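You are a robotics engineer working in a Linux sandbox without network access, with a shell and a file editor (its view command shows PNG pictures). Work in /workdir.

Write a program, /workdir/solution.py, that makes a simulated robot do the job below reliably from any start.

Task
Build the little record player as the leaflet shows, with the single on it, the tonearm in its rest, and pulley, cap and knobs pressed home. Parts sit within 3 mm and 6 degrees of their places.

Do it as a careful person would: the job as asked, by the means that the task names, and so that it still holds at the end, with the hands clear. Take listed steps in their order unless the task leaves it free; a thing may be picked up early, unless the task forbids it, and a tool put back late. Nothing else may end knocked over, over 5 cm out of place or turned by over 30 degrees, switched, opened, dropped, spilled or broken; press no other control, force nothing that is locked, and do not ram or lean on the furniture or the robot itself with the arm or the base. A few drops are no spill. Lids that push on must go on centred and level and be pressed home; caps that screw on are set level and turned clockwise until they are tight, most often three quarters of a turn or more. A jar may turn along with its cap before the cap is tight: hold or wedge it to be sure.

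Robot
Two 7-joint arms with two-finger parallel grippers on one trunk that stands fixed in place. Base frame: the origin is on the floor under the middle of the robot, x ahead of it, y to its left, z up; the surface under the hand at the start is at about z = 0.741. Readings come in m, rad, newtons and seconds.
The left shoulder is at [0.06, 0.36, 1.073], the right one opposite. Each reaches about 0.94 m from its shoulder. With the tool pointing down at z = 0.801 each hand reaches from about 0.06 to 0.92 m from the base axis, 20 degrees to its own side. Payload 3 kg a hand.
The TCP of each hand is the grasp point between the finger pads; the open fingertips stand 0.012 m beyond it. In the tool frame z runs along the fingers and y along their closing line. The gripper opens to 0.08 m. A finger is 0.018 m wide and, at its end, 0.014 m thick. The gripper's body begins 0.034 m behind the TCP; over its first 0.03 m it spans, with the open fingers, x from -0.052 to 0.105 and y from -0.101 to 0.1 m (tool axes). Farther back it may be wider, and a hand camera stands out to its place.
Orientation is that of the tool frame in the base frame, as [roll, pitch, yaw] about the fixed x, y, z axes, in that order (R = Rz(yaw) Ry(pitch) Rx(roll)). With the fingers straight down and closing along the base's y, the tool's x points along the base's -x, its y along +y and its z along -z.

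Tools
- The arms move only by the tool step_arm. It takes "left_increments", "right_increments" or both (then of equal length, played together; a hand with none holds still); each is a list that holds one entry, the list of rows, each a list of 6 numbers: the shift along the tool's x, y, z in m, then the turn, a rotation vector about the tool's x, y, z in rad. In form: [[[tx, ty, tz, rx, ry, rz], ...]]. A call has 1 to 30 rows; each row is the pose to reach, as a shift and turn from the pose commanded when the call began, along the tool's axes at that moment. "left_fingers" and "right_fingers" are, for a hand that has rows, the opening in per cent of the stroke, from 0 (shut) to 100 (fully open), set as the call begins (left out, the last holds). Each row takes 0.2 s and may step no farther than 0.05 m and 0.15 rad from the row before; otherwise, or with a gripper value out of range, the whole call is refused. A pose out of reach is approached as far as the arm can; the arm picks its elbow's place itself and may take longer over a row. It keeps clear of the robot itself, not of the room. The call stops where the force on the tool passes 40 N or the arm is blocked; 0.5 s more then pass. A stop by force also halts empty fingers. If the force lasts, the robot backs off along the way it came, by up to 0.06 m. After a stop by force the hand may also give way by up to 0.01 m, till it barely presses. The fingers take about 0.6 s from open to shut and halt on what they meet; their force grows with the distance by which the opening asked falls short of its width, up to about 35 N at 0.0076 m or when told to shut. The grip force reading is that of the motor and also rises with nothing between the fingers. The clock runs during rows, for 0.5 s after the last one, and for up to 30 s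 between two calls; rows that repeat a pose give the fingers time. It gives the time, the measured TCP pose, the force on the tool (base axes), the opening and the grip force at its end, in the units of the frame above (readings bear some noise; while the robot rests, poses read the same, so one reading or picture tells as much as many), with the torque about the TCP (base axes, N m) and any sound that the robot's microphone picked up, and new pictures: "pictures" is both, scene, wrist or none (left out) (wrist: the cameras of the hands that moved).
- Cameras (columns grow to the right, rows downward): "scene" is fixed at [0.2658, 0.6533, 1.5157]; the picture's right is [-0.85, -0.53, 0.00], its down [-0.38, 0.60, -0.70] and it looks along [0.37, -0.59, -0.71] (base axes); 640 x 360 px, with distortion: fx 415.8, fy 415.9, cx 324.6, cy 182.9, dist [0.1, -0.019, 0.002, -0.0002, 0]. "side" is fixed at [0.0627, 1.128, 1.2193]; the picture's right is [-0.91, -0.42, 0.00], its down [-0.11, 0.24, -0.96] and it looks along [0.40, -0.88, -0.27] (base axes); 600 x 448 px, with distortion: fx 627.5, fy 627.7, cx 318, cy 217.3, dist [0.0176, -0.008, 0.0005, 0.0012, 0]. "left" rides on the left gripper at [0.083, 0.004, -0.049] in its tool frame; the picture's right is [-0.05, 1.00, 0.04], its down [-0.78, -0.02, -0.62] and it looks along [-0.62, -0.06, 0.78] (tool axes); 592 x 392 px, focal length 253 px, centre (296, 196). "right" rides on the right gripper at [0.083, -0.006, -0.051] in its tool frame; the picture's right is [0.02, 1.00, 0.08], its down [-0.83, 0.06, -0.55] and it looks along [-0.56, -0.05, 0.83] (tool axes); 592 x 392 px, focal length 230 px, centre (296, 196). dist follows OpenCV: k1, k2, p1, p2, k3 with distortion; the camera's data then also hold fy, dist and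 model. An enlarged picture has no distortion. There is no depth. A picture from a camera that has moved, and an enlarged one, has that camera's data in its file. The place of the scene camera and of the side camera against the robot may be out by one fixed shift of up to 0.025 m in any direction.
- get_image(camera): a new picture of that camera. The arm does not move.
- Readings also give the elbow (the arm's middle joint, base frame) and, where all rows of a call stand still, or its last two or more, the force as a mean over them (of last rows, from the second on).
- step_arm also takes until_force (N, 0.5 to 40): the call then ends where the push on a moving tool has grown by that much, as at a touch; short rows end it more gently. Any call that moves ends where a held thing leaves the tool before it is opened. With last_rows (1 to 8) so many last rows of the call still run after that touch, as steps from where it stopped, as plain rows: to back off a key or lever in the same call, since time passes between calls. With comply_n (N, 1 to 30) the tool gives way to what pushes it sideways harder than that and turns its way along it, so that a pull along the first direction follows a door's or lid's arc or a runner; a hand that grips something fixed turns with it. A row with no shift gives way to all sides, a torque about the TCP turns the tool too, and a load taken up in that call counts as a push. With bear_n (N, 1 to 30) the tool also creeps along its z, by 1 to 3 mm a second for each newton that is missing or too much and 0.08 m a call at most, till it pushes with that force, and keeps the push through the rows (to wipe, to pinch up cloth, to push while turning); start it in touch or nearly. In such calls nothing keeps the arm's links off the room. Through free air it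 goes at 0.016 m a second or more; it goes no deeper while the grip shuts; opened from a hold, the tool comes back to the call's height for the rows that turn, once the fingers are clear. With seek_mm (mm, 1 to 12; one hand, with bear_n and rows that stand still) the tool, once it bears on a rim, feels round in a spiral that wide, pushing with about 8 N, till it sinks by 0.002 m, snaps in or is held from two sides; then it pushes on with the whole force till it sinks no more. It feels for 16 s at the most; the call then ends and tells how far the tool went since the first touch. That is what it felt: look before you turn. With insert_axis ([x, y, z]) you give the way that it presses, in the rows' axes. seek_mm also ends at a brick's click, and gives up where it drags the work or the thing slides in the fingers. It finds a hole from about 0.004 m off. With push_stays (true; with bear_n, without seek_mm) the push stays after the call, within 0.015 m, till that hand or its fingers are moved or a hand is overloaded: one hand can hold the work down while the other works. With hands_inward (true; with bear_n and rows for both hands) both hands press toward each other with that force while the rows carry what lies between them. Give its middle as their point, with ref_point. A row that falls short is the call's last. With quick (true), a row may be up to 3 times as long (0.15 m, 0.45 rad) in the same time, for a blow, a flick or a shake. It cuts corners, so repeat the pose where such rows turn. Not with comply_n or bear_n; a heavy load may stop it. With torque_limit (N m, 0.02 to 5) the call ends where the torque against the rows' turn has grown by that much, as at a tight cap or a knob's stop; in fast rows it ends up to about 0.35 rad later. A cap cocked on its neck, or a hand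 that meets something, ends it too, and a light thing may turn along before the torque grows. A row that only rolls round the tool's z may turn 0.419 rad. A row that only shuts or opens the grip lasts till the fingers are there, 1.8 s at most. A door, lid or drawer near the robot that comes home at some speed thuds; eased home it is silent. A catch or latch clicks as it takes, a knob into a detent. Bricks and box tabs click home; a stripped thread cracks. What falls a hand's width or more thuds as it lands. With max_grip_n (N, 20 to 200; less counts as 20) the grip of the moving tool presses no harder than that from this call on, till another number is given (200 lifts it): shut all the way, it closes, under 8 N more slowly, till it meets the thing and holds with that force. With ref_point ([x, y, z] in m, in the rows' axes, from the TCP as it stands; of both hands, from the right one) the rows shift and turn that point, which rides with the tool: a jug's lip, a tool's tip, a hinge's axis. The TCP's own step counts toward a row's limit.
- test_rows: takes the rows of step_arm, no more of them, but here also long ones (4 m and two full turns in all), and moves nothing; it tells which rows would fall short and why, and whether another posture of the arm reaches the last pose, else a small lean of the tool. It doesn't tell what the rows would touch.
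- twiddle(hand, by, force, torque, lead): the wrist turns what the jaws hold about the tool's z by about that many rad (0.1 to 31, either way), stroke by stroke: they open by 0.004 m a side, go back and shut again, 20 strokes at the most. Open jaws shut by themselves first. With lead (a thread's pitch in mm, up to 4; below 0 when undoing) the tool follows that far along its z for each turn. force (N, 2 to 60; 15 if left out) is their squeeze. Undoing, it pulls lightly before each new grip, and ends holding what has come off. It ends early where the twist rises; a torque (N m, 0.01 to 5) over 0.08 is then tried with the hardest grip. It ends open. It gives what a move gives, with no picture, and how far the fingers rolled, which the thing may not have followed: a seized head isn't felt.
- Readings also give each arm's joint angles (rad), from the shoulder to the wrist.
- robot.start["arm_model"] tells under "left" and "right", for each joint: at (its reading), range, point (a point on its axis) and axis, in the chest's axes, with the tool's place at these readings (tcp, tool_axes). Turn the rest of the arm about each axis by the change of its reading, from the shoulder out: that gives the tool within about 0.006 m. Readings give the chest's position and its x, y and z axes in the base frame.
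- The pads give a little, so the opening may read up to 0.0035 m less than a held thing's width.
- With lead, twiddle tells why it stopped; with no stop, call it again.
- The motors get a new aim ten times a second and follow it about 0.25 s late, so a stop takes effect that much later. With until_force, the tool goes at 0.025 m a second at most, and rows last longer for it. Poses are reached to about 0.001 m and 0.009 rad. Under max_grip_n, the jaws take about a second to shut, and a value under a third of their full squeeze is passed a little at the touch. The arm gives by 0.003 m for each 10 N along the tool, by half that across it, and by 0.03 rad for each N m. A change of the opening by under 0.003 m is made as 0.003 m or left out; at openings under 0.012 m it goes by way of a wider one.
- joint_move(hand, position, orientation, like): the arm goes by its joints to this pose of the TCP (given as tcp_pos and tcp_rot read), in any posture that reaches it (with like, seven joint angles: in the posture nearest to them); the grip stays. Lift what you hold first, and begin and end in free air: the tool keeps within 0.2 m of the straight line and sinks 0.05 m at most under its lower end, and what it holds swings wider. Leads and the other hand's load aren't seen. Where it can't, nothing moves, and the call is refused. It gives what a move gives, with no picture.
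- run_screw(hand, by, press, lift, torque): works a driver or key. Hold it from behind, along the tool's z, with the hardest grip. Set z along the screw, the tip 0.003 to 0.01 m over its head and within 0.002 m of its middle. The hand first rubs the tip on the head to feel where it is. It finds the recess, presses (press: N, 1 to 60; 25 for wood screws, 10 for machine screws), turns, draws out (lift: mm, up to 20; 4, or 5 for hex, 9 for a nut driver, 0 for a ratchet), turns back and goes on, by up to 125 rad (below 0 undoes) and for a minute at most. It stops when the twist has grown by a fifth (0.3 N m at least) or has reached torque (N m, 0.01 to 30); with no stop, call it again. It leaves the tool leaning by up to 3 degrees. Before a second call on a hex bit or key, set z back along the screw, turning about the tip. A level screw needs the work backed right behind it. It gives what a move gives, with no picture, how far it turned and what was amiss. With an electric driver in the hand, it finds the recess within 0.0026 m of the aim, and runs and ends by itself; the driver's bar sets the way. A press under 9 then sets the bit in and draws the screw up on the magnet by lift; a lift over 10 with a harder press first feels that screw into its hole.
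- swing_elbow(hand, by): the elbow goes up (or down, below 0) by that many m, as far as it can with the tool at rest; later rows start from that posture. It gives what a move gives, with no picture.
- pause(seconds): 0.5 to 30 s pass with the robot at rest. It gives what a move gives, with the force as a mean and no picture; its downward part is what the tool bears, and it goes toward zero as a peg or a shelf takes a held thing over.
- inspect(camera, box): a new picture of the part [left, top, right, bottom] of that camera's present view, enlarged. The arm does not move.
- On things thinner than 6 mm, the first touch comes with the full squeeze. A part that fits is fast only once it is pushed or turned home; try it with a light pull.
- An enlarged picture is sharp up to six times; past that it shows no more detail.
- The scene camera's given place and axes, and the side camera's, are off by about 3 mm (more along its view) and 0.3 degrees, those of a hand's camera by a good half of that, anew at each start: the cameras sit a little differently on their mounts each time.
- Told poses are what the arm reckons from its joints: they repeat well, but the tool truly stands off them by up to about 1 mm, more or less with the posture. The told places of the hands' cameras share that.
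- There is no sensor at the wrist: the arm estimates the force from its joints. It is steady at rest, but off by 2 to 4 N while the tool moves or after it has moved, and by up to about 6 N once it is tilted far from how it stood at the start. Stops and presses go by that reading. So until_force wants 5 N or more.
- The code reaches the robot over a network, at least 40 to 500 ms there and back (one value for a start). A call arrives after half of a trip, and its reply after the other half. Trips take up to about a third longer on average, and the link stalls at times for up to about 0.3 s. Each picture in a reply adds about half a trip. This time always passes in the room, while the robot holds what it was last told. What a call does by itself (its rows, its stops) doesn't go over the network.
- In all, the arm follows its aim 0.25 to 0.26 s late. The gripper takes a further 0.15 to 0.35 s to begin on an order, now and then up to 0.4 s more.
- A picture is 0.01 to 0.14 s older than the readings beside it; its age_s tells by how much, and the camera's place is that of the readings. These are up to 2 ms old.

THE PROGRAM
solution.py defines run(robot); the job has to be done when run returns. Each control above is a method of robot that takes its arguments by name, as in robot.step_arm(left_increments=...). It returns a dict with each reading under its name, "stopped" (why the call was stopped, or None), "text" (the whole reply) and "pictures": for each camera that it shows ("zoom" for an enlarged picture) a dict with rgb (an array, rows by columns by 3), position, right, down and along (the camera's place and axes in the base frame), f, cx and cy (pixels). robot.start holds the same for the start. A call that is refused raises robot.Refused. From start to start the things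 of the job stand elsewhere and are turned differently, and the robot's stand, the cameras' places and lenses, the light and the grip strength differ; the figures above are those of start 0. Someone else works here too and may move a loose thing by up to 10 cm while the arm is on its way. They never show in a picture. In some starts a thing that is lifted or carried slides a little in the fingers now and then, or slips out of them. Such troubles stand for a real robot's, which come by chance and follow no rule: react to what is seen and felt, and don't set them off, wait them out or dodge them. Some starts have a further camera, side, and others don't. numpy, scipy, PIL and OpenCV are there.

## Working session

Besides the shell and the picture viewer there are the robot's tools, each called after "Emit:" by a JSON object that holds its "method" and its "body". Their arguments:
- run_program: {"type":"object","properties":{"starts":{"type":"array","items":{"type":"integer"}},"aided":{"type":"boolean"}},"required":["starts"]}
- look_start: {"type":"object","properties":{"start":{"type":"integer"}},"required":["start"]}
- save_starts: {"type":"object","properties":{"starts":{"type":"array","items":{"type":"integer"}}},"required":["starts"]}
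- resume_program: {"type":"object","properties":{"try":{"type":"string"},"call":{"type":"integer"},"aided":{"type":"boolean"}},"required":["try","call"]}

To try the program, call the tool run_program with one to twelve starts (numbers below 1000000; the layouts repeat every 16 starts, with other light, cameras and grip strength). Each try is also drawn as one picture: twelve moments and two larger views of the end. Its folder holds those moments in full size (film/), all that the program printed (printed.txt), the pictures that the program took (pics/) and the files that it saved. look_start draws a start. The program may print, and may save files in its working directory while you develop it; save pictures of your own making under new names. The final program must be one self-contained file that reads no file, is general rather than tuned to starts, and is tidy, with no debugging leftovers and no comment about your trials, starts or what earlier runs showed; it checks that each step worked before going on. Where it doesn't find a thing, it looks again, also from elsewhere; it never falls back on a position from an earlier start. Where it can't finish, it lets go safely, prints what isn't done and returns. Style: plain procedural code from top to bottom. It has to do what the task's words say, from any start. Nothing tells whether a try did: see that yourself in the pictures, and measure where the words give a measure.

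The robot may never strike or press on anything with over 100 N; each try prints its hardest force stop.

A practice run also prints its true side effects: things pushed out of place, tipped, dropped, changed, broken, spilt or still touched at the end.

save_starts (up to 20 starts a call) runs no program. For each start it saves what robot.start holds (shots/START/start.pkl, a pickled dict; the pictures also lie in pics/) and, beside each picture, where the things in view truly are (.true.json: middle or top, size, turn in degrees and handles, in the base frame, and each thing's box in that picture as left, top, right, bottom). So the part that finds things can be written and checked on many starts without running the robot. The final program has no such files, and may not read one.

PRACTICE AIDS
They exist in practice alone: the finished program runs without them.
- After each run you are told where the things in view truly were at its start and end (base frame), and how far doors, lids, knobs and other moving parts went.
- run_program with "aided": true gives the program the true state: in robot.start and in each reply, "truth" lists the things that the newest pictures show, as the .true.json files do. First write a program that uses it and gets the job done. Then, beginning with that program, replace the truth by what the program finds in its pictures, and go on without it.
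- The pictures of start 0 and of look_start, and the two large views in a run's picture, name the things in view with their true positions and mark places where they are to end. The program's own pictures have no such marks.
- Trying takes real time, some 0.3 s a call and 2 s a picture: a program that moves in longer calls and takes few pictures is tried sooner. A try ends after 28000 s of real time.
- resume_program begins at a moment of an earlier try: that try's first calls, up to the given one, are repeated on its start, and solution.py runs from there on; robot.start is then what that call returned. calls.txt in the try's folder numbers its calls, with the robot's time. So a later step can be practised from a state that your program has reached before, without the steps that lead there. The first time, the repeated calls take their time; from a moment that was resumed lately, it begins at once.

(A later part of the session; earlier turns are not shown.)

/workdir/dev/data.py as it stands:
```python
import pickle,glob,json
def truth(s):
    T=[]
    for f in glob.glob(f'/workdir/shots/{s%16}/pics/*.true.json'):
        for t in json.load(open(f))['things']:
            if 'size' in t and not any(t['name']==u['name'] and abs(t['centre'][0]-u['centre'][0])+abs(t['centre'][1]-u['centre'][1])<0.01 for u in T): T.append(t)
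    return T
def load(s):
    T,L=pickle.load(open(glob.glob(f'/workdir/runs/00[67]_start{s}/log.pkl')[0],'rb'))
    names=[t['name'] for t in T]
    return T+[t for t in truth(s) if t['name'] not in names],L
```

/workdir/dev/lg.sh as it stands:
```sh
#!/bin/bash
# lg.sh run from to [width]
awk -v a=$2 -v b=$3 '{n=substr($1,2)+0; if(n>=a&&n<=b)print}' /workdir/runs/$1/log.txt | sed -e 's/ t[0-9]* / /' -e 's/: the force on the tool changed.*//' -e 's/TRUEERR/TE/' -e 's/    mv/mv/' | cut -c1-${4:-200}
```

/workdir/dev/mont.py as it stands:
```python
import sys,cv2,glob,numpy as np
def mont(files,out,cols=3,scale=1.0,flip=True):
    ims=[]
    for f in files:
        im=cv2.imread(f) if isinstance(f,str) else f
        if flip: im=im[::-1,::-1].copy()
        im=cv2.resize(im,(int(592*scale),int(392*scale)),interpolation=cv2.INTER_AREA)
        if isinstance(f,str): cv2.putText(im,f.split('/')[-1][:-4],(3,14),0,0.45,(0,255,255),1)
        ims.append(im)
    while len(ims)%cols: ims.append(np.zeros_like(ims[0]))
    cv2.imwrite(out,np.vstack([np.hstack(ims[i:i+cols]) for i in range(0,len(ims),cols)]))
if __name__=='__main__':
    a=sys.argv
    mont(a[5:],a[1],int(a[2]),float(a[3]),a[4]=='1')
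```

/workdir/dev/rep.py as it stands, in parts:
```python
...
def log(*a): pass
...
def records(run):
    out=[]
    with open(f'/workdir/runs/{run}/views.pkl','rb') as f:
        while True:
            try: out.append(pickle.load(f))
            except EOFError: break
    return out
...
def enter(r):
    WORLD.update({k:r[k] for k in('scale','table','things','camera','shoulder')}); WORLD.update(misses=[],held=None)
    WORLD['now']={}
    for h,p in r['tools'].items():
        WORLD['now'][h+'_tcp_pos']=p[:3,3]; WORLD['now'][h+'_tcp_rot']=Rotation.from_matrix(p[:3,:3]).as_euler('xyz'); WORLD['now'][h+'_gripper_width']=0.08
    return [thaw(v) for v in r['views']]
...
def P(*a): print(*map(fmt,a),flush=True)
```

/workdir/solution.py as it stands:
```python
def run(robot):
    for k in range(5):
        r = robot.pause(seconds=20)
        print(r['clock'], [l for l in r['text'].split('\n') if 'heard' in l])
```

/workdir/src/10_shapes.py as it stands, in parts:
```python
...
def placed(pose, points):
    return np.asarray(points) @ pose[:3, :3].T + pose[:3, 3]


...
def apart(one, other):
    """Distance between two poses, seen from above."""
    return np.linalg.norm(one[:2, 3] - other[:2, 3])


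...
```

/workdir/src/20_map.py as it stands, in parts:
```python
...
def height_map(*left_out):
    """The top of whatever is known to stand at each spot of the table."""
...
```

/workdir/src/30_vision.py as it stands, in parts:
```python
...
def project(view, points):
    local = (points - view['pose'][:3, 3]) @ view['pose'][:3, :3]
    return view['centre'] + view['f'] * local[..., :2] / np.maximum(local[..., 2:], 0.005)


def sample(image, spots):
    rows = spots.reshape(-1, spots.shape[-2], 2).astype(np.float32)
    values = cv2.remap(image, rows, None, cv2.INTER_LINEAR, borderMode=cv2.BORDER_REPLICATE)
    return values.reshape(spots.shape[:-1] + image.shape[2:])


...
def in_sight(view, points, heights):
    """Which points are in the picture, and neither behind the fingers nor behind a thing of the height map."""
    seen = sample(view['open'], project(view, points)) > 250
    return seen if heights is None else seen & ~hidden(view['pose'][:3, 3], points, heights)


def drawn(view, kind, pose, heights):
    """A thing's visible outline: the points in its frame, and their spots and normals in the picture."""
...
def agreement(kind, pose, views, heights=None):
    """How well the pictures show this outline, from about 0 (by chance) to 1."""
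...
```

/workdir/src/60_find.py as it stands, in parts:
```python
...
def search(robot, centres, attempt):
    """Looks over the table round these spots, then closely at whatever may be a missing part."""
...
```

```bash
cd /workdir && cp /tmp/sol_018.py solution.py; dev/lg.sh 018_start45 307 362 170 | sed 's/ q .*//' | grep -v -E "mv . .* w(80|79)\.. g0" ; python dev/mont.py /tmp/m.png 4 0.55 1 $(ls runs/018_start45/o*.jpg | awk -F/o '{n=substr($2,1,3)+0; if(n>=314&&n<=356)print}' | grep -v "id_single1" | head -12)
```

```text
#307 identify <762.8 -295.0 792.1 y-0 t11.1> sing0.83 sing0.82 sing0.82 sing0.58 sing0.56 TE [0.8 -0 0.1] tilt 11
#307 == single aside 354 above -30.4 angle 11.1
#307 grip single 5.32 right <717.7 -320.6 803.6 y-60 t180.0> 0.0779
#309 before grip 0.899 [-0.68 -0.07 0.03] TE [0.1 -0.1 0.1] tilt 11
#312mv r <717.2 -320.1 805.9 y-61 t179.7> err [0.14 0.5 2] F [-1.1 1.6 5] w67.0 g28
#313mv r <716.9 -320.3 828.5 y-61 t179.9> err [-0.18 0.23 -0.7] F [0.6 1.3 0.3] w67.0 g28
#314 held [0.92] change [-0.14 -0.86 -0.28] [-0.72 0.44 0.1] TE [0.1 0.1 0.6] tilt 11
#314 destination 1.24 <690.6 30.7 842.2 y-58 t169.2> True
#315mv r <690.7 31.3 871.3 y-58 t169.3> err [0.13 0.59 -0.49] F [0.4 -0.3 0.9] w59.1 g0 stopped in row 16 (right hand): the held thing left the tool; the commanded pose i
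#315 MISS right goal <690.6 30.7 871.8 y-58 t169.2> at <690.7 31.3 871.3 y-58 t169.3> spare 0.0421 [0.677, 0.749, -0.143, 1.548, 0.115, 0.667, 1.517]
#315 UNTANGLE right [0.677, 0.749, -0.143, 1.548, 0.115, 0.667, 1.517]
#316mv r <690.4 31.4 1093.8 y-58 t169.1> err [-0.3 0.1 0.8] F [1.1 0.8 0.3] w0.0 g28
#317mv r <428.2 -561.4 1093.4 y-29 t179.9> err [-0.28 -0.04 0.4] F [0.4 0.6 0.8] w0.0 g27
#318 untangled [-0.187, -0.426, -0.286, 2.435, -0.127, 1.121, 0.11] <428.3 -561.1 1093.0 y-29 t179.9>
#319mv r <689.3 30.8 871.0 y-58 t169.4> err [-1.27 0.09 -0.79] F [-0.4 0.3 0.6] w0.0 g27
#319 LOST <689.3 30.8 871.0 y-58 t169.4>
#320mv r <688.9 30.6 870.6 y-58 t169.4> err [-0.4 -0.2 -0.4] F [-0.2 1.8 1.5] w16.9 g0
#321mv r <684.7 29.0 909.5 y-58 t169.4> err [-1.2 -0.19 -1.1] F [0.9 0.7 0.6] w16.9 g0
#322mv r <661.2 77.1 1002.3 y45 t173.1> err [-1.14 -0.3 -0.55] F [0.3 0.8 0.6] w16.9 g0
#326 identify <750.2 51.3 833.5 y2 t9.0> sing0.84 sing0.84 sing0.84 sing0.84 sing0.84 TE [1.2 0.3 0.5] tilt 9
#326 == single aside 16.2 above 11 angle 9.05
#326 grip single 7.75 left <748.7 104.0 844.2 y2 t180.0> 0.0779
#329 before grip 0.915 [-0.89 0.52 -0.01] TE [0.3 0.8 0.5] tilt 9
#332mv l <748.0 104.4 846.8 y2 t179.6> err [0.24 0.02 2.32] F [1.4 0.8 2.1] w65.8 g24
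#333mv l <749.9 113.9 857.4 y1 t179.7> err [2.11 9.52 -12.4] F [1.8 9 1.8] w21.9 g4 stopped in row 3 (left hand): the held thing left the tool; the commanded pose is now 
#334 held [0.06 0.18 0.18] change [-2.32 -0.66 7.8] [-0.48 0.07 0.07] TE [16.4 21.9 2.7] tilt 11
#334 destination 1.24 <733.1 111.0 847.1 y0 t170.7> True
#335mv l <731.7 105.3 877.0 y1 t170.4> err [-1.4 -5.68 0.35] F [1 -0.7 0.1] w0.9 g0
#335 LOST <731.7 105.3 877.0 y1 t170.4>
#336mv l <730.9 100.5 876.9 y1 t169.9> err [-0.8 -4.8 -0.1] F [0.1 -0.2 -0.7] w16.9 g0
#337mv l <727.9 102.4 916.6 y1 t170.0> err [-0.75 -3.85 -0.1] F [0.4 -0.4 -0.5] w16.9 g0
#338mv l <702.1 112.7 1001.8 y-0 t173.2> err [-1.05 -2.45 -0.33] F [-0.1 1.1 -0.8] w16.9 g0
#342 identify <740.7 19.2 831.9 y2 t11.3> sing0.85 sing0.85 sing0.85 sing0.51 sing0.48 TE [-0.3 0.2 -0.1] tilt 11
#342 == single aside 38.8 above 9.36 angle 11.3
#342 grip single 2.3 right <742.8 -32.6 821.6 y2 t168.7> 0.0779
#345 before grip 0.893 [0.16 -0.92 0.16] TE [-0.1 -0.8 0.1] tilt 11
#348mv r <740.6 -32.6 820.8 y3 t168.6> err [-2.04 0.77 -0.81] F [0.8 0.9 1.4] w67.9 g27
#349mv r <740.5 -32.6 846.4 y3 t168.6> err [-1.84 0.66 -0.09] F [-0.2 1.7 0.4] w67.9 g29
#350 held [0.44 0.86 0.86] change [3.34 -0.62 -0.04] [-0.17 -0.04 -0] TE [0.5 -0.5 0.6] tilt 11
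#350 destination 0.386 <724.5 7.3 849.8 y-13 t178.7> True
#351mv r <722.7 8.3 879.3 y-13 t178.9> err [-1.83 0.95 -0.08] F [0.2 -0.4 0] w67.9 g28
#352 held [0.88] change [-0.26 -0.1 0.11] [-0.12 -0.19 -0] TE [0.7 -0.6 1.1] tilt 0
#352 destination 0.309 <724.3 7.5 849.9 y-13 t178.5> True
#353 plinth 0.799 [0.35 -3.46 0.05] 0.0391
#354mv r <723.7 4.6 868.1 y-13 t178.6> err [-0.96 0.57 -0.41] F [0.1 1.2 1.2] w67.9 g27
#355mv r <723.1 5.2 850.3 y-13 t178.5> err [-1.56 1.17 0.37] F [-0.5 0.5 0.7] w67.9 g28
#355 down to [-1.56 1.17 0.37]
#356mv r <722.2 6.1 850.4 y-13 t178.6> err [-0.9 0.9 0.1] F [-0.7 1.6 2.3] w77.0 g0
#357mv r <722.7 5.8 890.2 y-13 t178.6> err [-0.78 0.51 -0.11] F [-0.4 0.5 -0.6] w77.0 g0
#358mv r <755.8 -18.1 990.1 y45 t173.2> err [-0.13 0.06 0.03] F [-0.4 1.2 2.1] w77.0 g0
#360mv r <663.7 74.4 990.2 y45 t173.2> err [-0.31 0.63 0.13] F [0.3 0.3 1.1] w77.0 g0
#361 identify <737.3 56.5 822.6 y-13 t0.1> sing0.94 sing0.94 sing0.94 sing0.94 sing0.94 TE [0.3 0.5 0.6] tilt 0
#361 == single aside 2.9 above 0.0896 angle 0.0748
#362mv r <556.3 18.5 879.7 y-0 t172.7> err [-0.72 -0.23 0.1] F [0.4 0.9 1.3] w77.0 g0
```

View /tmp/m.png

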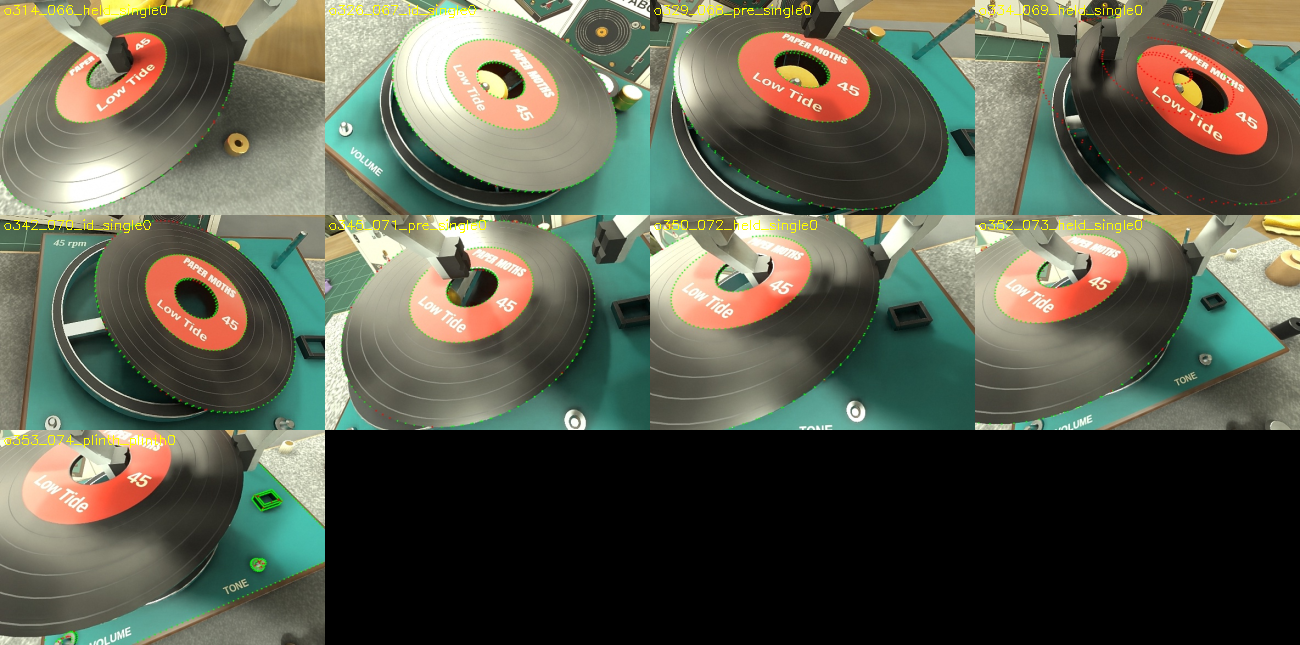

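```bash
cd /workdir && python - <<'EOF'
import re,glob,numpy as np
D={}
for f in sorted(glob.glob('runs/018*/log.txt')+glob.glob('runs/014*/log.txt')):
    kind='';pl=None
    for l in open(f):
        m=re.search(r'plinth ([\d.-]+) \[(.*?)\]',l)
        if m: pl=(float(m[1]),np.hypot(*np.array(m[2].split(),float)[:2]))
        m=re.search(r'== (\w+) aside (\S+) above (\S+) angle (\S+)',l)
        if m:
            if pl and float(m[2])<4: D.setdefault(m[1],[]).append((*pl,float(m[2]),float(m[3]),float(m[4])))
            pl=None
for k,v in D.items():
    v=np.array(v); print(k,len(v),'score min %.2f'%v[:,0].min(),'shift',np.percentile(v[:,1],[50,90,100]).round(1),'aside',np.percentile(v[:,2],[50,90,100]).round(1),'above',np.percentile(v[:,3],[0,50,100]).round(1),'angle',np.percentile(v[:,4],[50,100]).round(1))
EOF
dev/lg.sh 018_start31 408 452 150 | sed 's/ q .*//' | grep -v -E "mv . .* w(80|79)\.. g0"; dev/lg.sh 018_start45 528 640 150 | grep -v " *mv" | grep -v -E "before|plinth"
```

```text
ring 21 score min 0.64 shift [0.4 0.7 0.9] aside [0.4 0.8 0.8] above [-1.2 -0.2  0.3] angle [0.4 1.9]
pulley 21 score min 0.63 shift [0.6 1.  1.4] aside [0.7 1.  1.1] above [1.2 1.8 2.5] angle [0.3 3. ]
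idler 21 score min 0.66 shift [0.5 0.7 1.2] aside [0.6 1.  1.8] above [-0.1  0.4  0.9] angle [0.4 0.7]
platter 21 score min 0.54 shift [0.4 1.3 1.6] aside [0.3 0.7 1.4] above [-0.4  0.2  0.6] angle [0.4 0.7]
adaptor 21 score min 0.68 shift [0.2 0.4 1.4] aside [0.4 0.7 0.9] above [-0.6 -0.2  0.3] angle [0.2 1.4]
rest 17 score min 0.61 shift [0.6 1.5 2.1] aside [0.5 0.8 0.9] above [-0.4  0.2  1. ] angle [0.5 1.3]
pillar 17 score min 0.62 shift [0.6 1.1 1.4] aside [0.6 1.4 1.5] above [-0.6 -0.   0.4] angle [0.2 1.1]
tonearm 18 score min 0.50 shift [0.6 1.1 1.6] aside [0.6 1.  1.2] above [-1.5 -0.6 -0.1] angle [1.4 3.6]
cap 17 score min 0.53 shift [0.5 0.9 1.6] aside [0.7 0.9 1.2] above [-0.1  1.3  1.8] angle [0.3 1. ]
weight 17 score min 0.55 shift [0.5 1.2 1.7] aside [0.5 1.1 1.1] above [-0.2  0.1  0.9] angle [0.3 3. ]
knob 34 score min 0.56 shift [0.6 1.6 2.8] aside [0.5 0.8 1.6] above [1.  1.8 3. ] angle [0.5 0.7]
single 10 score min 0.71 shift [0.4 1.6 3.5] aside [0.9 1.6 2.9] above [-0.4 -0.1  0.3] angle [0.1 0.5]
#408 before grip 0.664 [0.71 -0.29 -0.17] TE [-0.6 -0.8 -0.6] tilt 7
#409mv r <583.2 113.9 810.7 y77 t168.6> err [0.07 0.31 0.05] F [0.4 -0.5 -1.4] w20.9 g0
#410mv r <583.9 113.0 773.3 y77 t168.6> err [0.05 -0.23 -0.41] F [0 1.5 0.4] w20.9 g0
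#411mv r <583.9 113.0 773.2 y77 t168.6> err [0.04 -0.2 -0.45] F [-0.3 1.1 0.6] w5.7 g25
#412mv r <584.1 113.7 798.6 y77 t168.7> err [0.24 0.53 0.02] F [-0.1 1 -0.8] w5.7 g25
#413 held [0.59 0.64 0.64] change [5.2 -0.76 -1.21] [-0.81 0.4 -0.18] TE [-1.8 -5.4 0.8] tilt 7
#413 destination 3.7 <760.1 -47.8 829.8 y-11 t169.8> True
#414mv r <760.5 -47.6 866.1 y-11 t169.7> err [0.4 0.18 -0.36] F [1.2 -0.5 -1.3] w5.7 g25
#415 held [0.8] change [0.04 0.09 -1.02] [1.3 0.32 -0.09] TE [-5.8 1.4 2.8] tilt 1
#415 destination 2.94 <760.1 -48.1 828.7 y-12 t171.1> True
#416 plinth 0.625 [-0.14 0.99 0.05] -0.104
#417mv r <760.0 -47.0 855.3 y-11 t170.9> err [0.27 0.13 0.93] F [0.5 -0.5 0.4] w5.7 g25
#418mv r <760.4 -46.8 852.2 y-11 t171.0> err [0.67 0.33 23.5] F [0.9 -0.7 -1.6] w5.7 g25 stopped in row 8 (right hand)
#418 MET at 23.5 rise 22.6
#419mv r <760.3 -47.2 851.4 y-12 t171.3> err [0.57 -0.07 22.7] F [1 0.1 -1.3] w5.7 g26 stopped in row 11 (right hand)
#420mv r <754.8 -45.3 842.1 y-13 t171.0> err [-5.5 1.9 -9.3] F [1.9 1.3 0.8] w5.7 g25 the right tool went since the first touch: [-0.0051, 0.0014, -0.
#420 SEEK [-4.93 1.83 13.4]
#421mv r <757.0 -46.0 843.0 y-13 t171.0> err [-2.73 1.13 14.3] F [7 1.8 -1.2] w5.7 g25 stopped in row 2 (right hand)
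#421 down to [-2.73 1.13 14.3]
#422mv r <754.6 -45.6 864.1 y-13 t170.9> err [-2.4 0.4 -1.27] F [-0.1 0.3 -0.8] w5.7 g25
#423 held [0.4 0.73 0.8] change [-5.35 -0.14 -2.07] [0.16 -8.14 -0.08] TE [-0.4 -0.2 0.8] tilt 10
#423 destination 55.6 <558.6 180.0 755.7 y-0 t173.1> False
#424mv r <556.7 181.2 774.1 y-0 t172.9> err [-1.89 1.24 -0.63] F [0.3 -1.2 -0.8] w5.7 g25
#425 held [0.73] change [-0.58 -0.07 0.06] [-0.78 0.38 0.08] TE [0.4 -0.3 1.2] tilt 11
#425 destination 49.7 <558.0 180.0 756.0 y-0 t173.1> False
#426mv r <556.9 180.8 758.8 y-0 t172.9> err [-1.12 0.77 -0.18] F [0.2 -0.6 0.3] w5.7 g25
#427mv r <557.2 181.1 758.7 y-0 t173.0> err [-0.65 0.95 2.98] F [-2.1 -2.5 5.9] w5.7 g25
#428mv r <556.7 181.6 758.6 y-0 t173.1> err [-0.5 0.5 -0.1] F [1.5 0.3 3.1] w16.8 g0
#429mv r <558.7 181.3 797.4 y-0 t173.0> err [-0.85 0.1 -1.14] F [0.9 0.6 -1.6] w16.8 g0
#430mv r <427.8 -561.2 1092.3 y-29 t179.8> err [-0.58 0.26 -0.8] F [0.6 1.1 -0.7] w16.8 g0
#431mv r <427.9 -561.2 1092.3 y-29 t179.8> err [-0.48 0.26 -0.8] F [1 0.9 -0.5] w16.8 g0
#435 identify <582.1 182.2 753.4 y-88 t11.4> tone0.69 tone0.69 tone0.69 tone0.69 tone0.69 TE [0.6 -0.7 -0.4] tilt 13
#435 == tonearm aside 305 above -73.7 angle 12.9
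#435 grip tonearm 5.02 right <581.3 180.3 763.9 y2 t168.6> 0.0334
#437mv r <581.5 179.4 803.4 y2 t168.7> err [0.23 -0.86 -1.72] F [-0.2 -0.2 -0.2] w16.8 g0
#438mv r <581.5 179.7 799.5 y2 t168.6> err [0.23 -0.56 -1.17] F [-0.3 0.5 0.4] w16.8 g0
#439 before grip 0.779 [-0.76 0.04 0.05] TE [-0.2 -0.7 -0.4] tilt 13
#440mv r <581.5 179.6 799.3 y2 t168.6> err [0.2 -0.58 -1.2] F [-0.2 0.2 0.3] w33.8 g0
#441mv r <580.8 180.5 763.6 y2 t168.6> err [0.29 0.2 -0.37] F [1.1 0.5 1.7] w33.8 g0
#442mv r <580.6 180.3 763.5 y2 t168.6> err [0.05 -0.03 -0.42] F [0.7 -0.5 1.4] w19.1 g26
#443mv r <580.8 180.2 787.9 y2 t168.6> err [0.24 -0.13 -0.95] F [1 0.2 -1.4] w19.1 g25
#444 held [0.69] change [0.83 -0.05 -0.47] [-0.91 -0.27 0.21] TE [-0.9 -0.8 0.1] tilt 13
#444 destination 1.3 <780.0 -51.3 836.9 y-11 t179.0> True
#445mv r <779.8 -51.8 872.8 y-11 t178.9> err [-0.22 -0.48 -0.7] F [-0.1 0.9 -1] w19.1 g25
#446 held [0.74] change [1.18 0.15 -1.03] [-0.17 0.46 -0.09] TE [-1.9 -0.3 1.3] tilt 1
#446 destination 1.22 <781.1 -51.7 835.8 y-12 t178.8> True
#447 plinth 0.646 [1.26 -1.06 0] 0.677
#448mv r <783.8 -52.1 861.4 y-11 t178.9> err [0.1 0.09 -0.08] F [0.4 1.1 -0.9] w19.1 g25
#449mv r <783.9 -51.5 858.3 y-11 t178.9> err [0.2 0.69 22.4] F [-0.4 1.5 -0.9] w19.1 g25 stopped in row 8 (right hand)
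#449 MET at 22.5 rise 22.6
#450mv r <782.6 -51.2 836.9 y-11 t178.8> err [-1.1 0.99 1.05] F [-1.6 4 1.5] w19.1 g25
#450 down to [-1.1 0.99 1.05]
#451mv r <782.7 -52.8 837.0 y-11 t178.8> err [0.1 -1.6 0.1] F [0.1 0.7 -0.5] w28.1 g0
#452mv r <782.4 -51.7 876.4 y-11 t178.6> err [-0.15 -0.69 -0.51] F [0.2 -0.2 -0.9] w28.1 g0
#529 identify <840.5 -242.2 760.8 y135 t0.6> knob0.59 knob0.59 knob0.58 knob0.58 knob0.58 TE [0.5 -0.2 0.8] tilt 0
#529 == knob aside 421 above -47 angle 0.551
#529 grip knob 3.62 right <840.4 -242.2 765.8 y-30 t179.4> 0.036
#536 held [0.62] change [-0.2 -0.2 0.22] [-0.38 -0.54 -0] TE [-0.2 -0.6 -0.3] tilt 0
#536 destination 0.249 <648.3 132.3 812.3 y-28 t179.4> True
#537 LOST <794.9 -95.2 887.5 y-29 t179.7>
#545 identify <809.3 -88.1 848.1 y113 t39.5> knob0.11 knob0.10 knob0.06 knob0.06 knob-0.01 TE [-8.7 86.9 85.1] tilt 90
#549 identify <809.3 -88.2 848.4 y113 t39.9> knob0.11 knob0.09 knob0.08 knob0.08 knob0.07 TE [-8.7 86.8 85.4] tilt 90
#549 SEARCH 1 0 ['knob']
#554 blob 2.12 <794.3 -26.5 809.5 y-0 t0.0>
#559 identify <809.9 -13.1 811.7 y-0 t0.4> idle0.86 idle0.86 idle0.70 idle0.31 pill0.25 TE [-0.1 -0.1 0.7] tilt 0
#559 blob 2.1 <827.3 8.0 809.5 y-0 t0.0>
#563 identify <847.7 11.8 813.5 y-178 t95.7> adap0.45 weig0.42 weig0.41 idle0.37 rest0.30 TE [112 -44.2 -14.5] tilt 0
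#563 blob 2.07 <825.8 -178.0 763.6 y-0 t0.0>
#568 identify <819.2 -175.4 763.6 y-99 t90.2> knob0.66 knob0.47 knob0.44 ring0.26 cap0.21 TE [1.2 -0.4 0.6] tilt 90
#568 == knob aside 352 above -44.1 angle 90.2
#568 grip knob 19.3 right <819.2 -175.4 769.7 y81 t161.7> 0.036
#575 held [0.58 0.58 0.58] change [-0.06 -0.22 0.45] [0.01 0.93 0.05] TE [0.3 -0 0.3] tilt 90
#575 destination 12.2 <574.3 183.4 766.4 y150 t134.2> False
#577 held [0.79] change [0.65 0.12 -0.6] [0.14 -0.18 0.4] TE [0.9 0.3 0.4] tilt 26
#577 destination 11.7 <574.3 183.5 765.6 y150 t134.2> False
#587 identify <574.1 183.4 760.6 y0 t0.4> knob0.68 knob0.68 knob0.68 knob0.67 knob0.66 TE [0.1 0.4 0.6] tilt 0
#587 == knob aside 90.2 above -47.1 angle 0.411
#587 grip knob 2.44 left <574.0 183.4 765.6 y-0 t179.6> 0.036
#594 held [0.7] change [-0.16 -0.94 0.18] [0.27 0.29 -0] TE [-0.4 0.6 0] tilt 0
#594 destination 0.157 <648.4 131.8 812.9 y-13 t179.6> True
#596 held [0.73] change [-0.21 -0.13 0.01] [-0.22 0.08 0] TE [-0.2 -0 0.3] tilt 0
#596 destination 0.0868 <648.2 132.0 812.9 y-13 t179.6> True
#599 down to [0.36 -0.5 1.7]
#606 identify <647.2 132.7 809.9 y-0 t0.6> knob0.66 knob0.66 knob0.65 knob0.65 knob0.62 TE [0.2 0.7 0.9] tilt 0
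#606 == knob aside 0.542 above 2.21 angle 0.641
#610 pressed [0.63 0.48 -1.64]
#616 identify <647.3 133.0 808.5 y0 t0.6> knob0.62 knob0.61 knob0.61 knob0.61 knob0.60 TE [0.3 -0 0.5] tilt 0
#616 == knob aside 0.437 above 0.738 angle 0.626
#622 identify <691.1 -375.6 760.2 y-0 t0.4> knob0.59 knob0.59 knob0.59 knob0.59 knob0.44 TE [1.1 -0.6 0.2] tilt 0
#622 == knob aside 339 above -47.5 angle 0.407
#622 grip knob 2.58 right <691.1 -375.5 765.2 y-0 t179.6> 0.036
#628 identify <685.0 -393.8 766.3 y-137 t88.2> knob-0.02 knob-0.03 knob-0.05 knob-0.05 knob-0.05 TE [-95 -38.8 6.3] tilt 0
#632 identify <671.0 -355.6 770.7 y-90 t92.3> knob-0.04 knob-0.05 knob-0.05 knob-0.06 knob-0.06 TE [-109 -0.6 10.7] tilt 0
#632 SEARCH 1 0 ['knob']
#636 blob 2.34 <785.1 -354.6 763.6 y-0 t0.0>
#640 identify <780.8 -354.7 760.4 y-0 t0.0> knob0.63 knob0.63 knob0.62 cap0.40 knob0.37 TE [0.8 0.3 0.4] tilt 0
#640 == knob aside 341 above -47.3 angle 0.0281
#640 grip knob 2.48 right <780.8 -354.7 765.4 y-30 t180.0> 0.036
```

```bash
cd /workdir && python - <<'EOF'
import re,glob,numpy as np
T={};F={}
for f in sorted(glob.glob('runs/018*/log.txt')+glob.glob('runs/014*/log.txt')):
    for l in open(f):
        m=re.search(r'identify <.*? t([\d.]+)> ([a-z]+)([\d.-]+) .*TRUEERR \[(.*?)\] tilt (\d+)',l)
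        if m:
            e=np.linalg.norm(np.array(m[4].split(),float))
            (T if e<5 else F).setdefault(m[2],[]).append(float(m[3]))
            if e>=5 and float(m[3])>0.42: print(f[5:16],l[:130].strip())
for k in T: print(k,len(T[k]),np.sort(T[k])[:6],np.median(T[k]),'false',len(F.get(k,[])),np.sort(F.get(k,[0]))[::-1][:4])
EOF
```

```text
014_start12 #126 t271 identify <343.6 -216.2 753.1 y176 t94.9> idle0.61 knob0.48 idle0.43 idle0.41 knob0.36 TRUEERR [-62.4 -384 -1.9] tilt 0
014_start12 #181 t394 identify <334.7 -449.6 749.8 y43 t22.1> pill0.46 pill0.45 pull0.38 weig0.29 weig0.29 TRUEERR [-2.3 -7.6 -15.2] tilt 0
014_start30 #133 t335 identify <427.5 217.3 742.0 y37 t102.8> knob0.44 weig0.32 weig0.32 adap0.31 adap0.30 TRUEERR [31.5 567 -1] tilt 37
018_start45 #563 t1225 identify <847.7 11.8 813.5 y-178 t95.7> adap0.45 weig0.42 weig0.41 idle0.37 rest0.30 TRUEERR [112 -44.2 -14.5] tilt 0
plat 64 [0.72 0.72 0.77 0.78 0.82 0.83] 0.9 false 0 [0]
sing 125 [0.36 0.45 0.64 0.72 0.77 0.77] 0.84 false 0 [0]
tone 77 [0.56 0.58 0.64 0.65 0.66 0.66] 0.73 false 3 [0.34 0.28 0.2 ]
ring 64 [0.65 0.7  0.71 0.72 0.76 0.78] 0.96 false 3 [ 0.15  0.06 -0.09]
idle 66 [0.48 0.56 0.6  0.66 0.66 0.7 ] 0.835 false 8 [0.61 0.26 0.24 0.18]
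adap 65 [0.26 0.44 0.48 0.56 0.56 0.57] 0.8 false 3 [0.45 0.28 0.18]
rest 74 [0.38 0.47 0.54 0.63 0.63 0.64] 0.77 false 1 [0.25]
weig 56 [0.55 0.62 0.66 0.67 0.67 0.7 ] 0.83 false 4 [0.37 0.2  0.15 0.08]
pull 115 [0.5  0.55 0.58 0.58 0.6  0.6 ] 0.78 false 4 [ 0.33  0.03 -0.02 -0.05]
knob 147 [0.49 0.49 0.5  0.5  0.51 0.53] 0.69 false 6 [0.44 0.16 0.11 0.11]
cap 73 [0.46 0.46 0.47 0.49 0.53 0.54] 0.71 false 7 [0.29 0.27 0.22 0.21]
pill 57 [0.5  0.6  0.63 0.65 0.66 0.68] 0.77 false 1 [0.46]
```

```bash
cd /workdir && grep -E "identify <[^>]*> (adap0\.(26|44|48)|sing0\.(36|45)|idle0\.48)" runs/01[48]*/log.txt | cut -c6-150; python dev/mont.py /tmp/m.png 4 0.5 1 runs/014_start12/o126*id* runs/014_start12/o181*id* runs/014_start30/o133*id* $(grep -E "identify <[^>]*> (adap0\.(26|44)|sing0\.(36))" runs/01[48]*/log.txt | sed -E 's/log.txt:#([0-9]+) .*/ \1/' | awk '{printf "%so%03d*id* ", $1, $2}')
```

```text
014_start12/log.txt:#273 t561 identify <406.2 168.2 755.7 y0 t2.1> idle0.48 idle0.45 idle0.44 TRUEERR [0.2 0.2 0.7] tilt 0
014_start21/log.txt:#461 t1122 identify <633.0 -469.1 787.7 y-2 t12.4> sing0.36 sing0.32 TRUEERR [2 -1.1 3.7] tilt 23
014_start21/log.txt:#469 t1142 identify <631.8 -468.2 784.3 y-5 t16.1> sing0.45 sing0.39 TRUEERR [0.8 -0.2 0.3] tilt 23
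014_start27/log.txt:#98 t220 identify <532.8 166.5 749.1 y0 t0.6> adap0.26 adap-0.00 pull-0.16 adap-0.21 rest-0.32 TRUEERR [-0.2 -0.5 1.1] tilt 0
014_start27/log.txt:#112 t257 identify <533.6 166.9 747.4 y0 t0.4> adap0.48 adap0.26 adap0.16 rest-0.23 rest-0.26 TRUEERR [0.6 -0.1 -0.6] tilt 0
014_start27/log.txt:#300 t595 identify <533.2 166.7 747.9 y-0 t0.1> adap0.44 adap0.19 adap-0.05 TRUEERR [0.2 -0.3 -0.1] tilt 0
```

View /tmp/m.png

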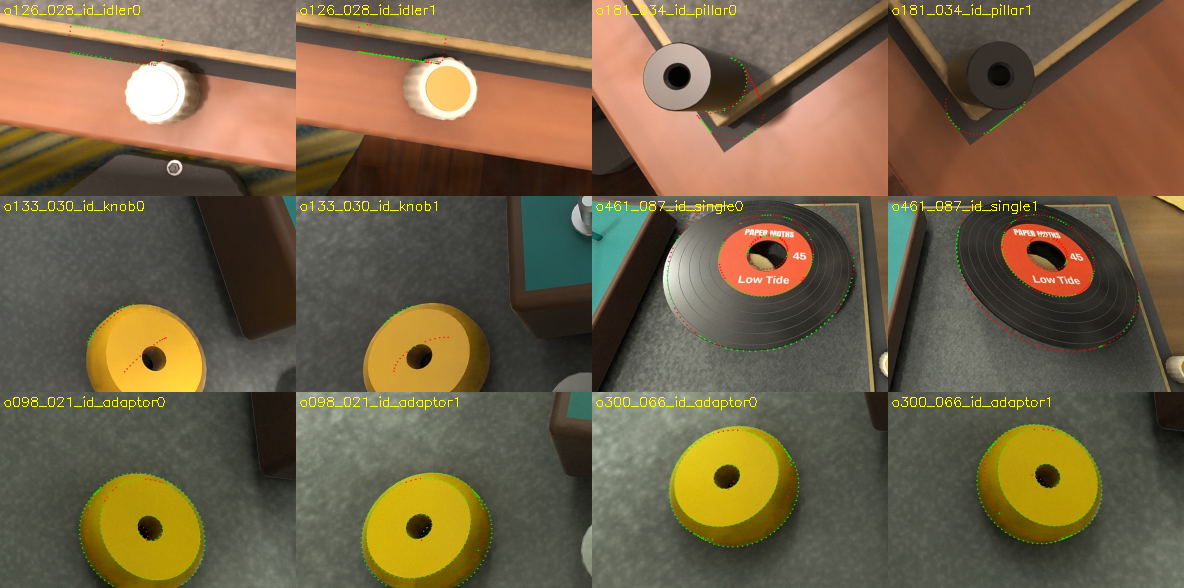

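```bash
cd /workdir/dev && cat > t_ag.py <<'EOF'
from rep import *
import off,re
def ag2(kind, pose, views, heights=None):
    total, weight = 0.0, 0.0
    for view in views:
        _, spots, normals, share = drawn(view, kind, pose, heights)
        if len(spots) > 3:
            doubled = np.c_[normals[:, 0] ** 2 - normals[:, 1] ** 2, 2 * normals[:, 0] * normals[:, 1]]
            total += share * np.average((sample(view['edges'], spots) * doubled).sum(1), weights=1.1 - doubled @ doubled.mean(0))
            weight += share
    return total / max(weight, 0.03 if kind in ('board', 'plinth') else 0.2 * len(views))
def colour(kind,pose,views,heights):
    points = placed(pose, WORLD['scale'] * np.vstack([SHAPES[kind]['points'] * share for share in (0.6, 0.8, 0.9)]))
    tones = np.vstack([(sample(view['rgb'], project(view, points))[in_sight(view, points, heights)] + 1.0) / WORLD['camera'][view['hand']]['grey'] for view in views])
    red, green, blue = np.log(np.median(tones, 0)); return np.array([max(red, green, blue), red - green, green - blue])
S={};C={}
for run in sys.argv[1:]:
    L={int(l.split()[0][1:]):l for l in open(f'/workdir/runs/{run}/log.txt') if 'TRUEERR' in l}
    for r in records(run):
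        kind,pose=r['items'][0]
        if r['tag']=='cal' or (r['call'] not in L and kind!='plinth'): continue
        e=0 if kind=='plinth' else np.linalg.norm(np.array(re.search(r'TRUEERR \[(.*?)\]',L[r['call']])[1].split(),float))
        views=enter(r); th=[t for t in WORLD['things'] if t['kind']==kind and apart(t['pose'],pose)<0.02]
        heights=None if r['tag']=='held' else height_map(*th,the('board'),*[t for t in WORLD['things'] if kind=='plinth' and 'grip' in t and not t.get('mounted')])
        a,b=agreement(kind,pose,views,heights),ag2(kind,pose,views,heights)
        if e<4:
            S.setdefault((kind,r['tag']),[]).append((a,b))
            if kind in COLOURS and r['tag']=='id': C.setdefault(kind,[]).append(colour(kind,pose,views,heights))
        elif a>0.42: P('false',run,r['call'],r['tag'],kind,a,b)
for k in sorted(S): v=np.array(S[k]); P(*k,len(v),np.percentile(v[:,0],[0,10,50]),np.percentile(v[:,1],[0,10,50]))
for k,v in C.items(): P(k,np.min(v,0),np.max(v,0),COLOURS[k])
EOF
time python t_ag.py $(cd ../runs; ls -d 014* 018*)
```

```text
false 014_start12 126 id idler 0.6181 0.2934
false 014_start30 133 id knob 0.5131 0.4902
false 014_start30 178 id rest 0.489 0.2512
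false 018_start31 413 held tonearm 0.6373 0.6193
false 018_start31 415 held tonearm 0.7905 0.7799
false 018_start45 563 id adaptor 0.6832 0.5308
adaptor held 42 [0.67 0.74 0.78] [0.7 0.75 0.8]
adaptor id 65 [0.56 0.7 0.79] [0.56 0.71 0.79]
adaptor pre 21 [0.65 0.71 0.81] [0.65 0.71 0.81]
cap held 35 [0.69 0.73 0.8] [0.71 0.73 0.82]
cap id 73 [0.44 0.55 0.7] [0.44 0.55 0.7]
cap pre 17 [0.35 0.53 0.74] [0.34 0.54 0.75]
idler held 43 [0.76 0.77 0.82] [0.78 0.8 0.84]
idler id 66 [0.48 0.71 0.83] [0.48 0.71 0.83]
idler pre 22 [0.59 0.65 0.82] [0.6 0.66 0.82]
knob held 73 [0.55 0.61 0.7] [0.57 0.62 0.7]
knob id 147 [0.5 0.59 0.69] [0.5 0.59 0.69]
knob pre 36 [0.5 0.58 0.65] [0.5 0.58 0.65]
pillar held 36 [0.75 0.82 0.91] [0.69 0.81 0.91]
pillar id 57 [0.6 0.67 0.76] [0.58 0.68 0.77]
pillar pre 18 [0.73 0.74 0.82] [0.74 0.74 0.82]
platter held 43 [0.65 0.69 0.74] [0.64 0.68 0.74]
platter id 64 [0.71 0.84 0.9] [0.72 0.84 0.9]
platter pre 22 [0.73 0.8 0.83] [0.73 0.8 0.83]
plinth plinth 236 [0.47 0.56 0.66] [0.45 0.56 0.66]
pulley held 107 [0.6 0.7 0.83] [0.56 0.67 0.82]
pulley id 115 [0.5 0.67 0.76] [0.46 0.67 0.77]
pulley pre 52 [0.47 0.64 0.79] [0.58 0.67 0.81]
rest held 34 [0.74 0.78 0.84] [0.76 0.8 0.85]
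rest id 73 [0.53 0.67 0.76] [0.51 0.67 0.77]
rest pre 17 [0.63 0.74 0.8] [0.65 0.73 0.81]
ring held 44 [0.6 0.69 0.78] [0.59 0.67 0.77]
ring id 64 [0.59 0.72 0.82] [0.59 0.72 0.83]
ring pre 22 [0.73 0.8 0.91] [0.74 0.8 0.91]
single held 62 [0.62 0.75 0.85] [0.59 0.74 0.84]
single id 124 [0.46 0.79 0.84] [0.46 0.79 0.84]
single pre 22 [0.66 0.77 0.89] [0.66 0.77 0.89]
tonearm held 38 [0.51 0.58 0.67] [0.49 0.58 0.65]
tonearm id 77 [0.55 0.67 0.73] [0.56 0.62 0.7]
tonearm pre 20 [0.55 0.57 0.67] [0.54 0.56 0.67]
weight held 40 [0.83 0.84 0.9] [0.8 0.82 0.88]
weight id 56 [0.55 0.71 0.82] [0.55 0.71 0.82]
weight pre 17 [0.64 0.76 0.85] [0.64 0.76 0.85]
ring [0.49 -0.05 -0.14] [1.01 0.09 0.08] [(0.1, 1.5), (-0.2, 0.2), (-0.15, 0.2)]
idler [-0.87 -0.06 -0.08] [0.05 0.04 -0] [(-1.5, 0.1), (-0.2, 0.2), (-0.2, 0.2)]
adaptor [0.43 0.06 0.73] [0.93 0.34 2.79] [(0.1, 1.3), (-0.05, 0.5), (0.45, 2.0)]
rest [-0.38 0.67 -0.25] [0.69 1.39 1.45] [(-0.6, 0.7), (0.6, 2.0), (-0.3, 1.2)]
weight [0.09 -0.07 0.24] [0.75 0.29 1.15] [(-0.3, 1.2), (-0.05, 0.5), (0.15, 1.5)]
pulley [-0.12 -0.07 0.12] [0.9 0.27 1.41] [(-0.3, 1.0), (-0.05, 0.45), (0.3, 1.3)]
knob [0.08 -0.09 -0.08] [0.96 0.22 0.94] [(0.0, 1.3), (-0.1, 0.3), (0.1, 0.9)]
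cap [-0.17 -0.06 -0.03] [0.49 0 0.04] [(-0.6, 0.7), (-0.4, 0.25), (-0.2, 0.2)]
pillar [-1.13 -0.69 -0.07] [-0.5 0.08 0.09] [(-2.0, -0.25), (-0.2, 0.25), (-0.2, 0.3)]
real	0m54.314s
user	0m51.779s
sys	0m0.492s
```

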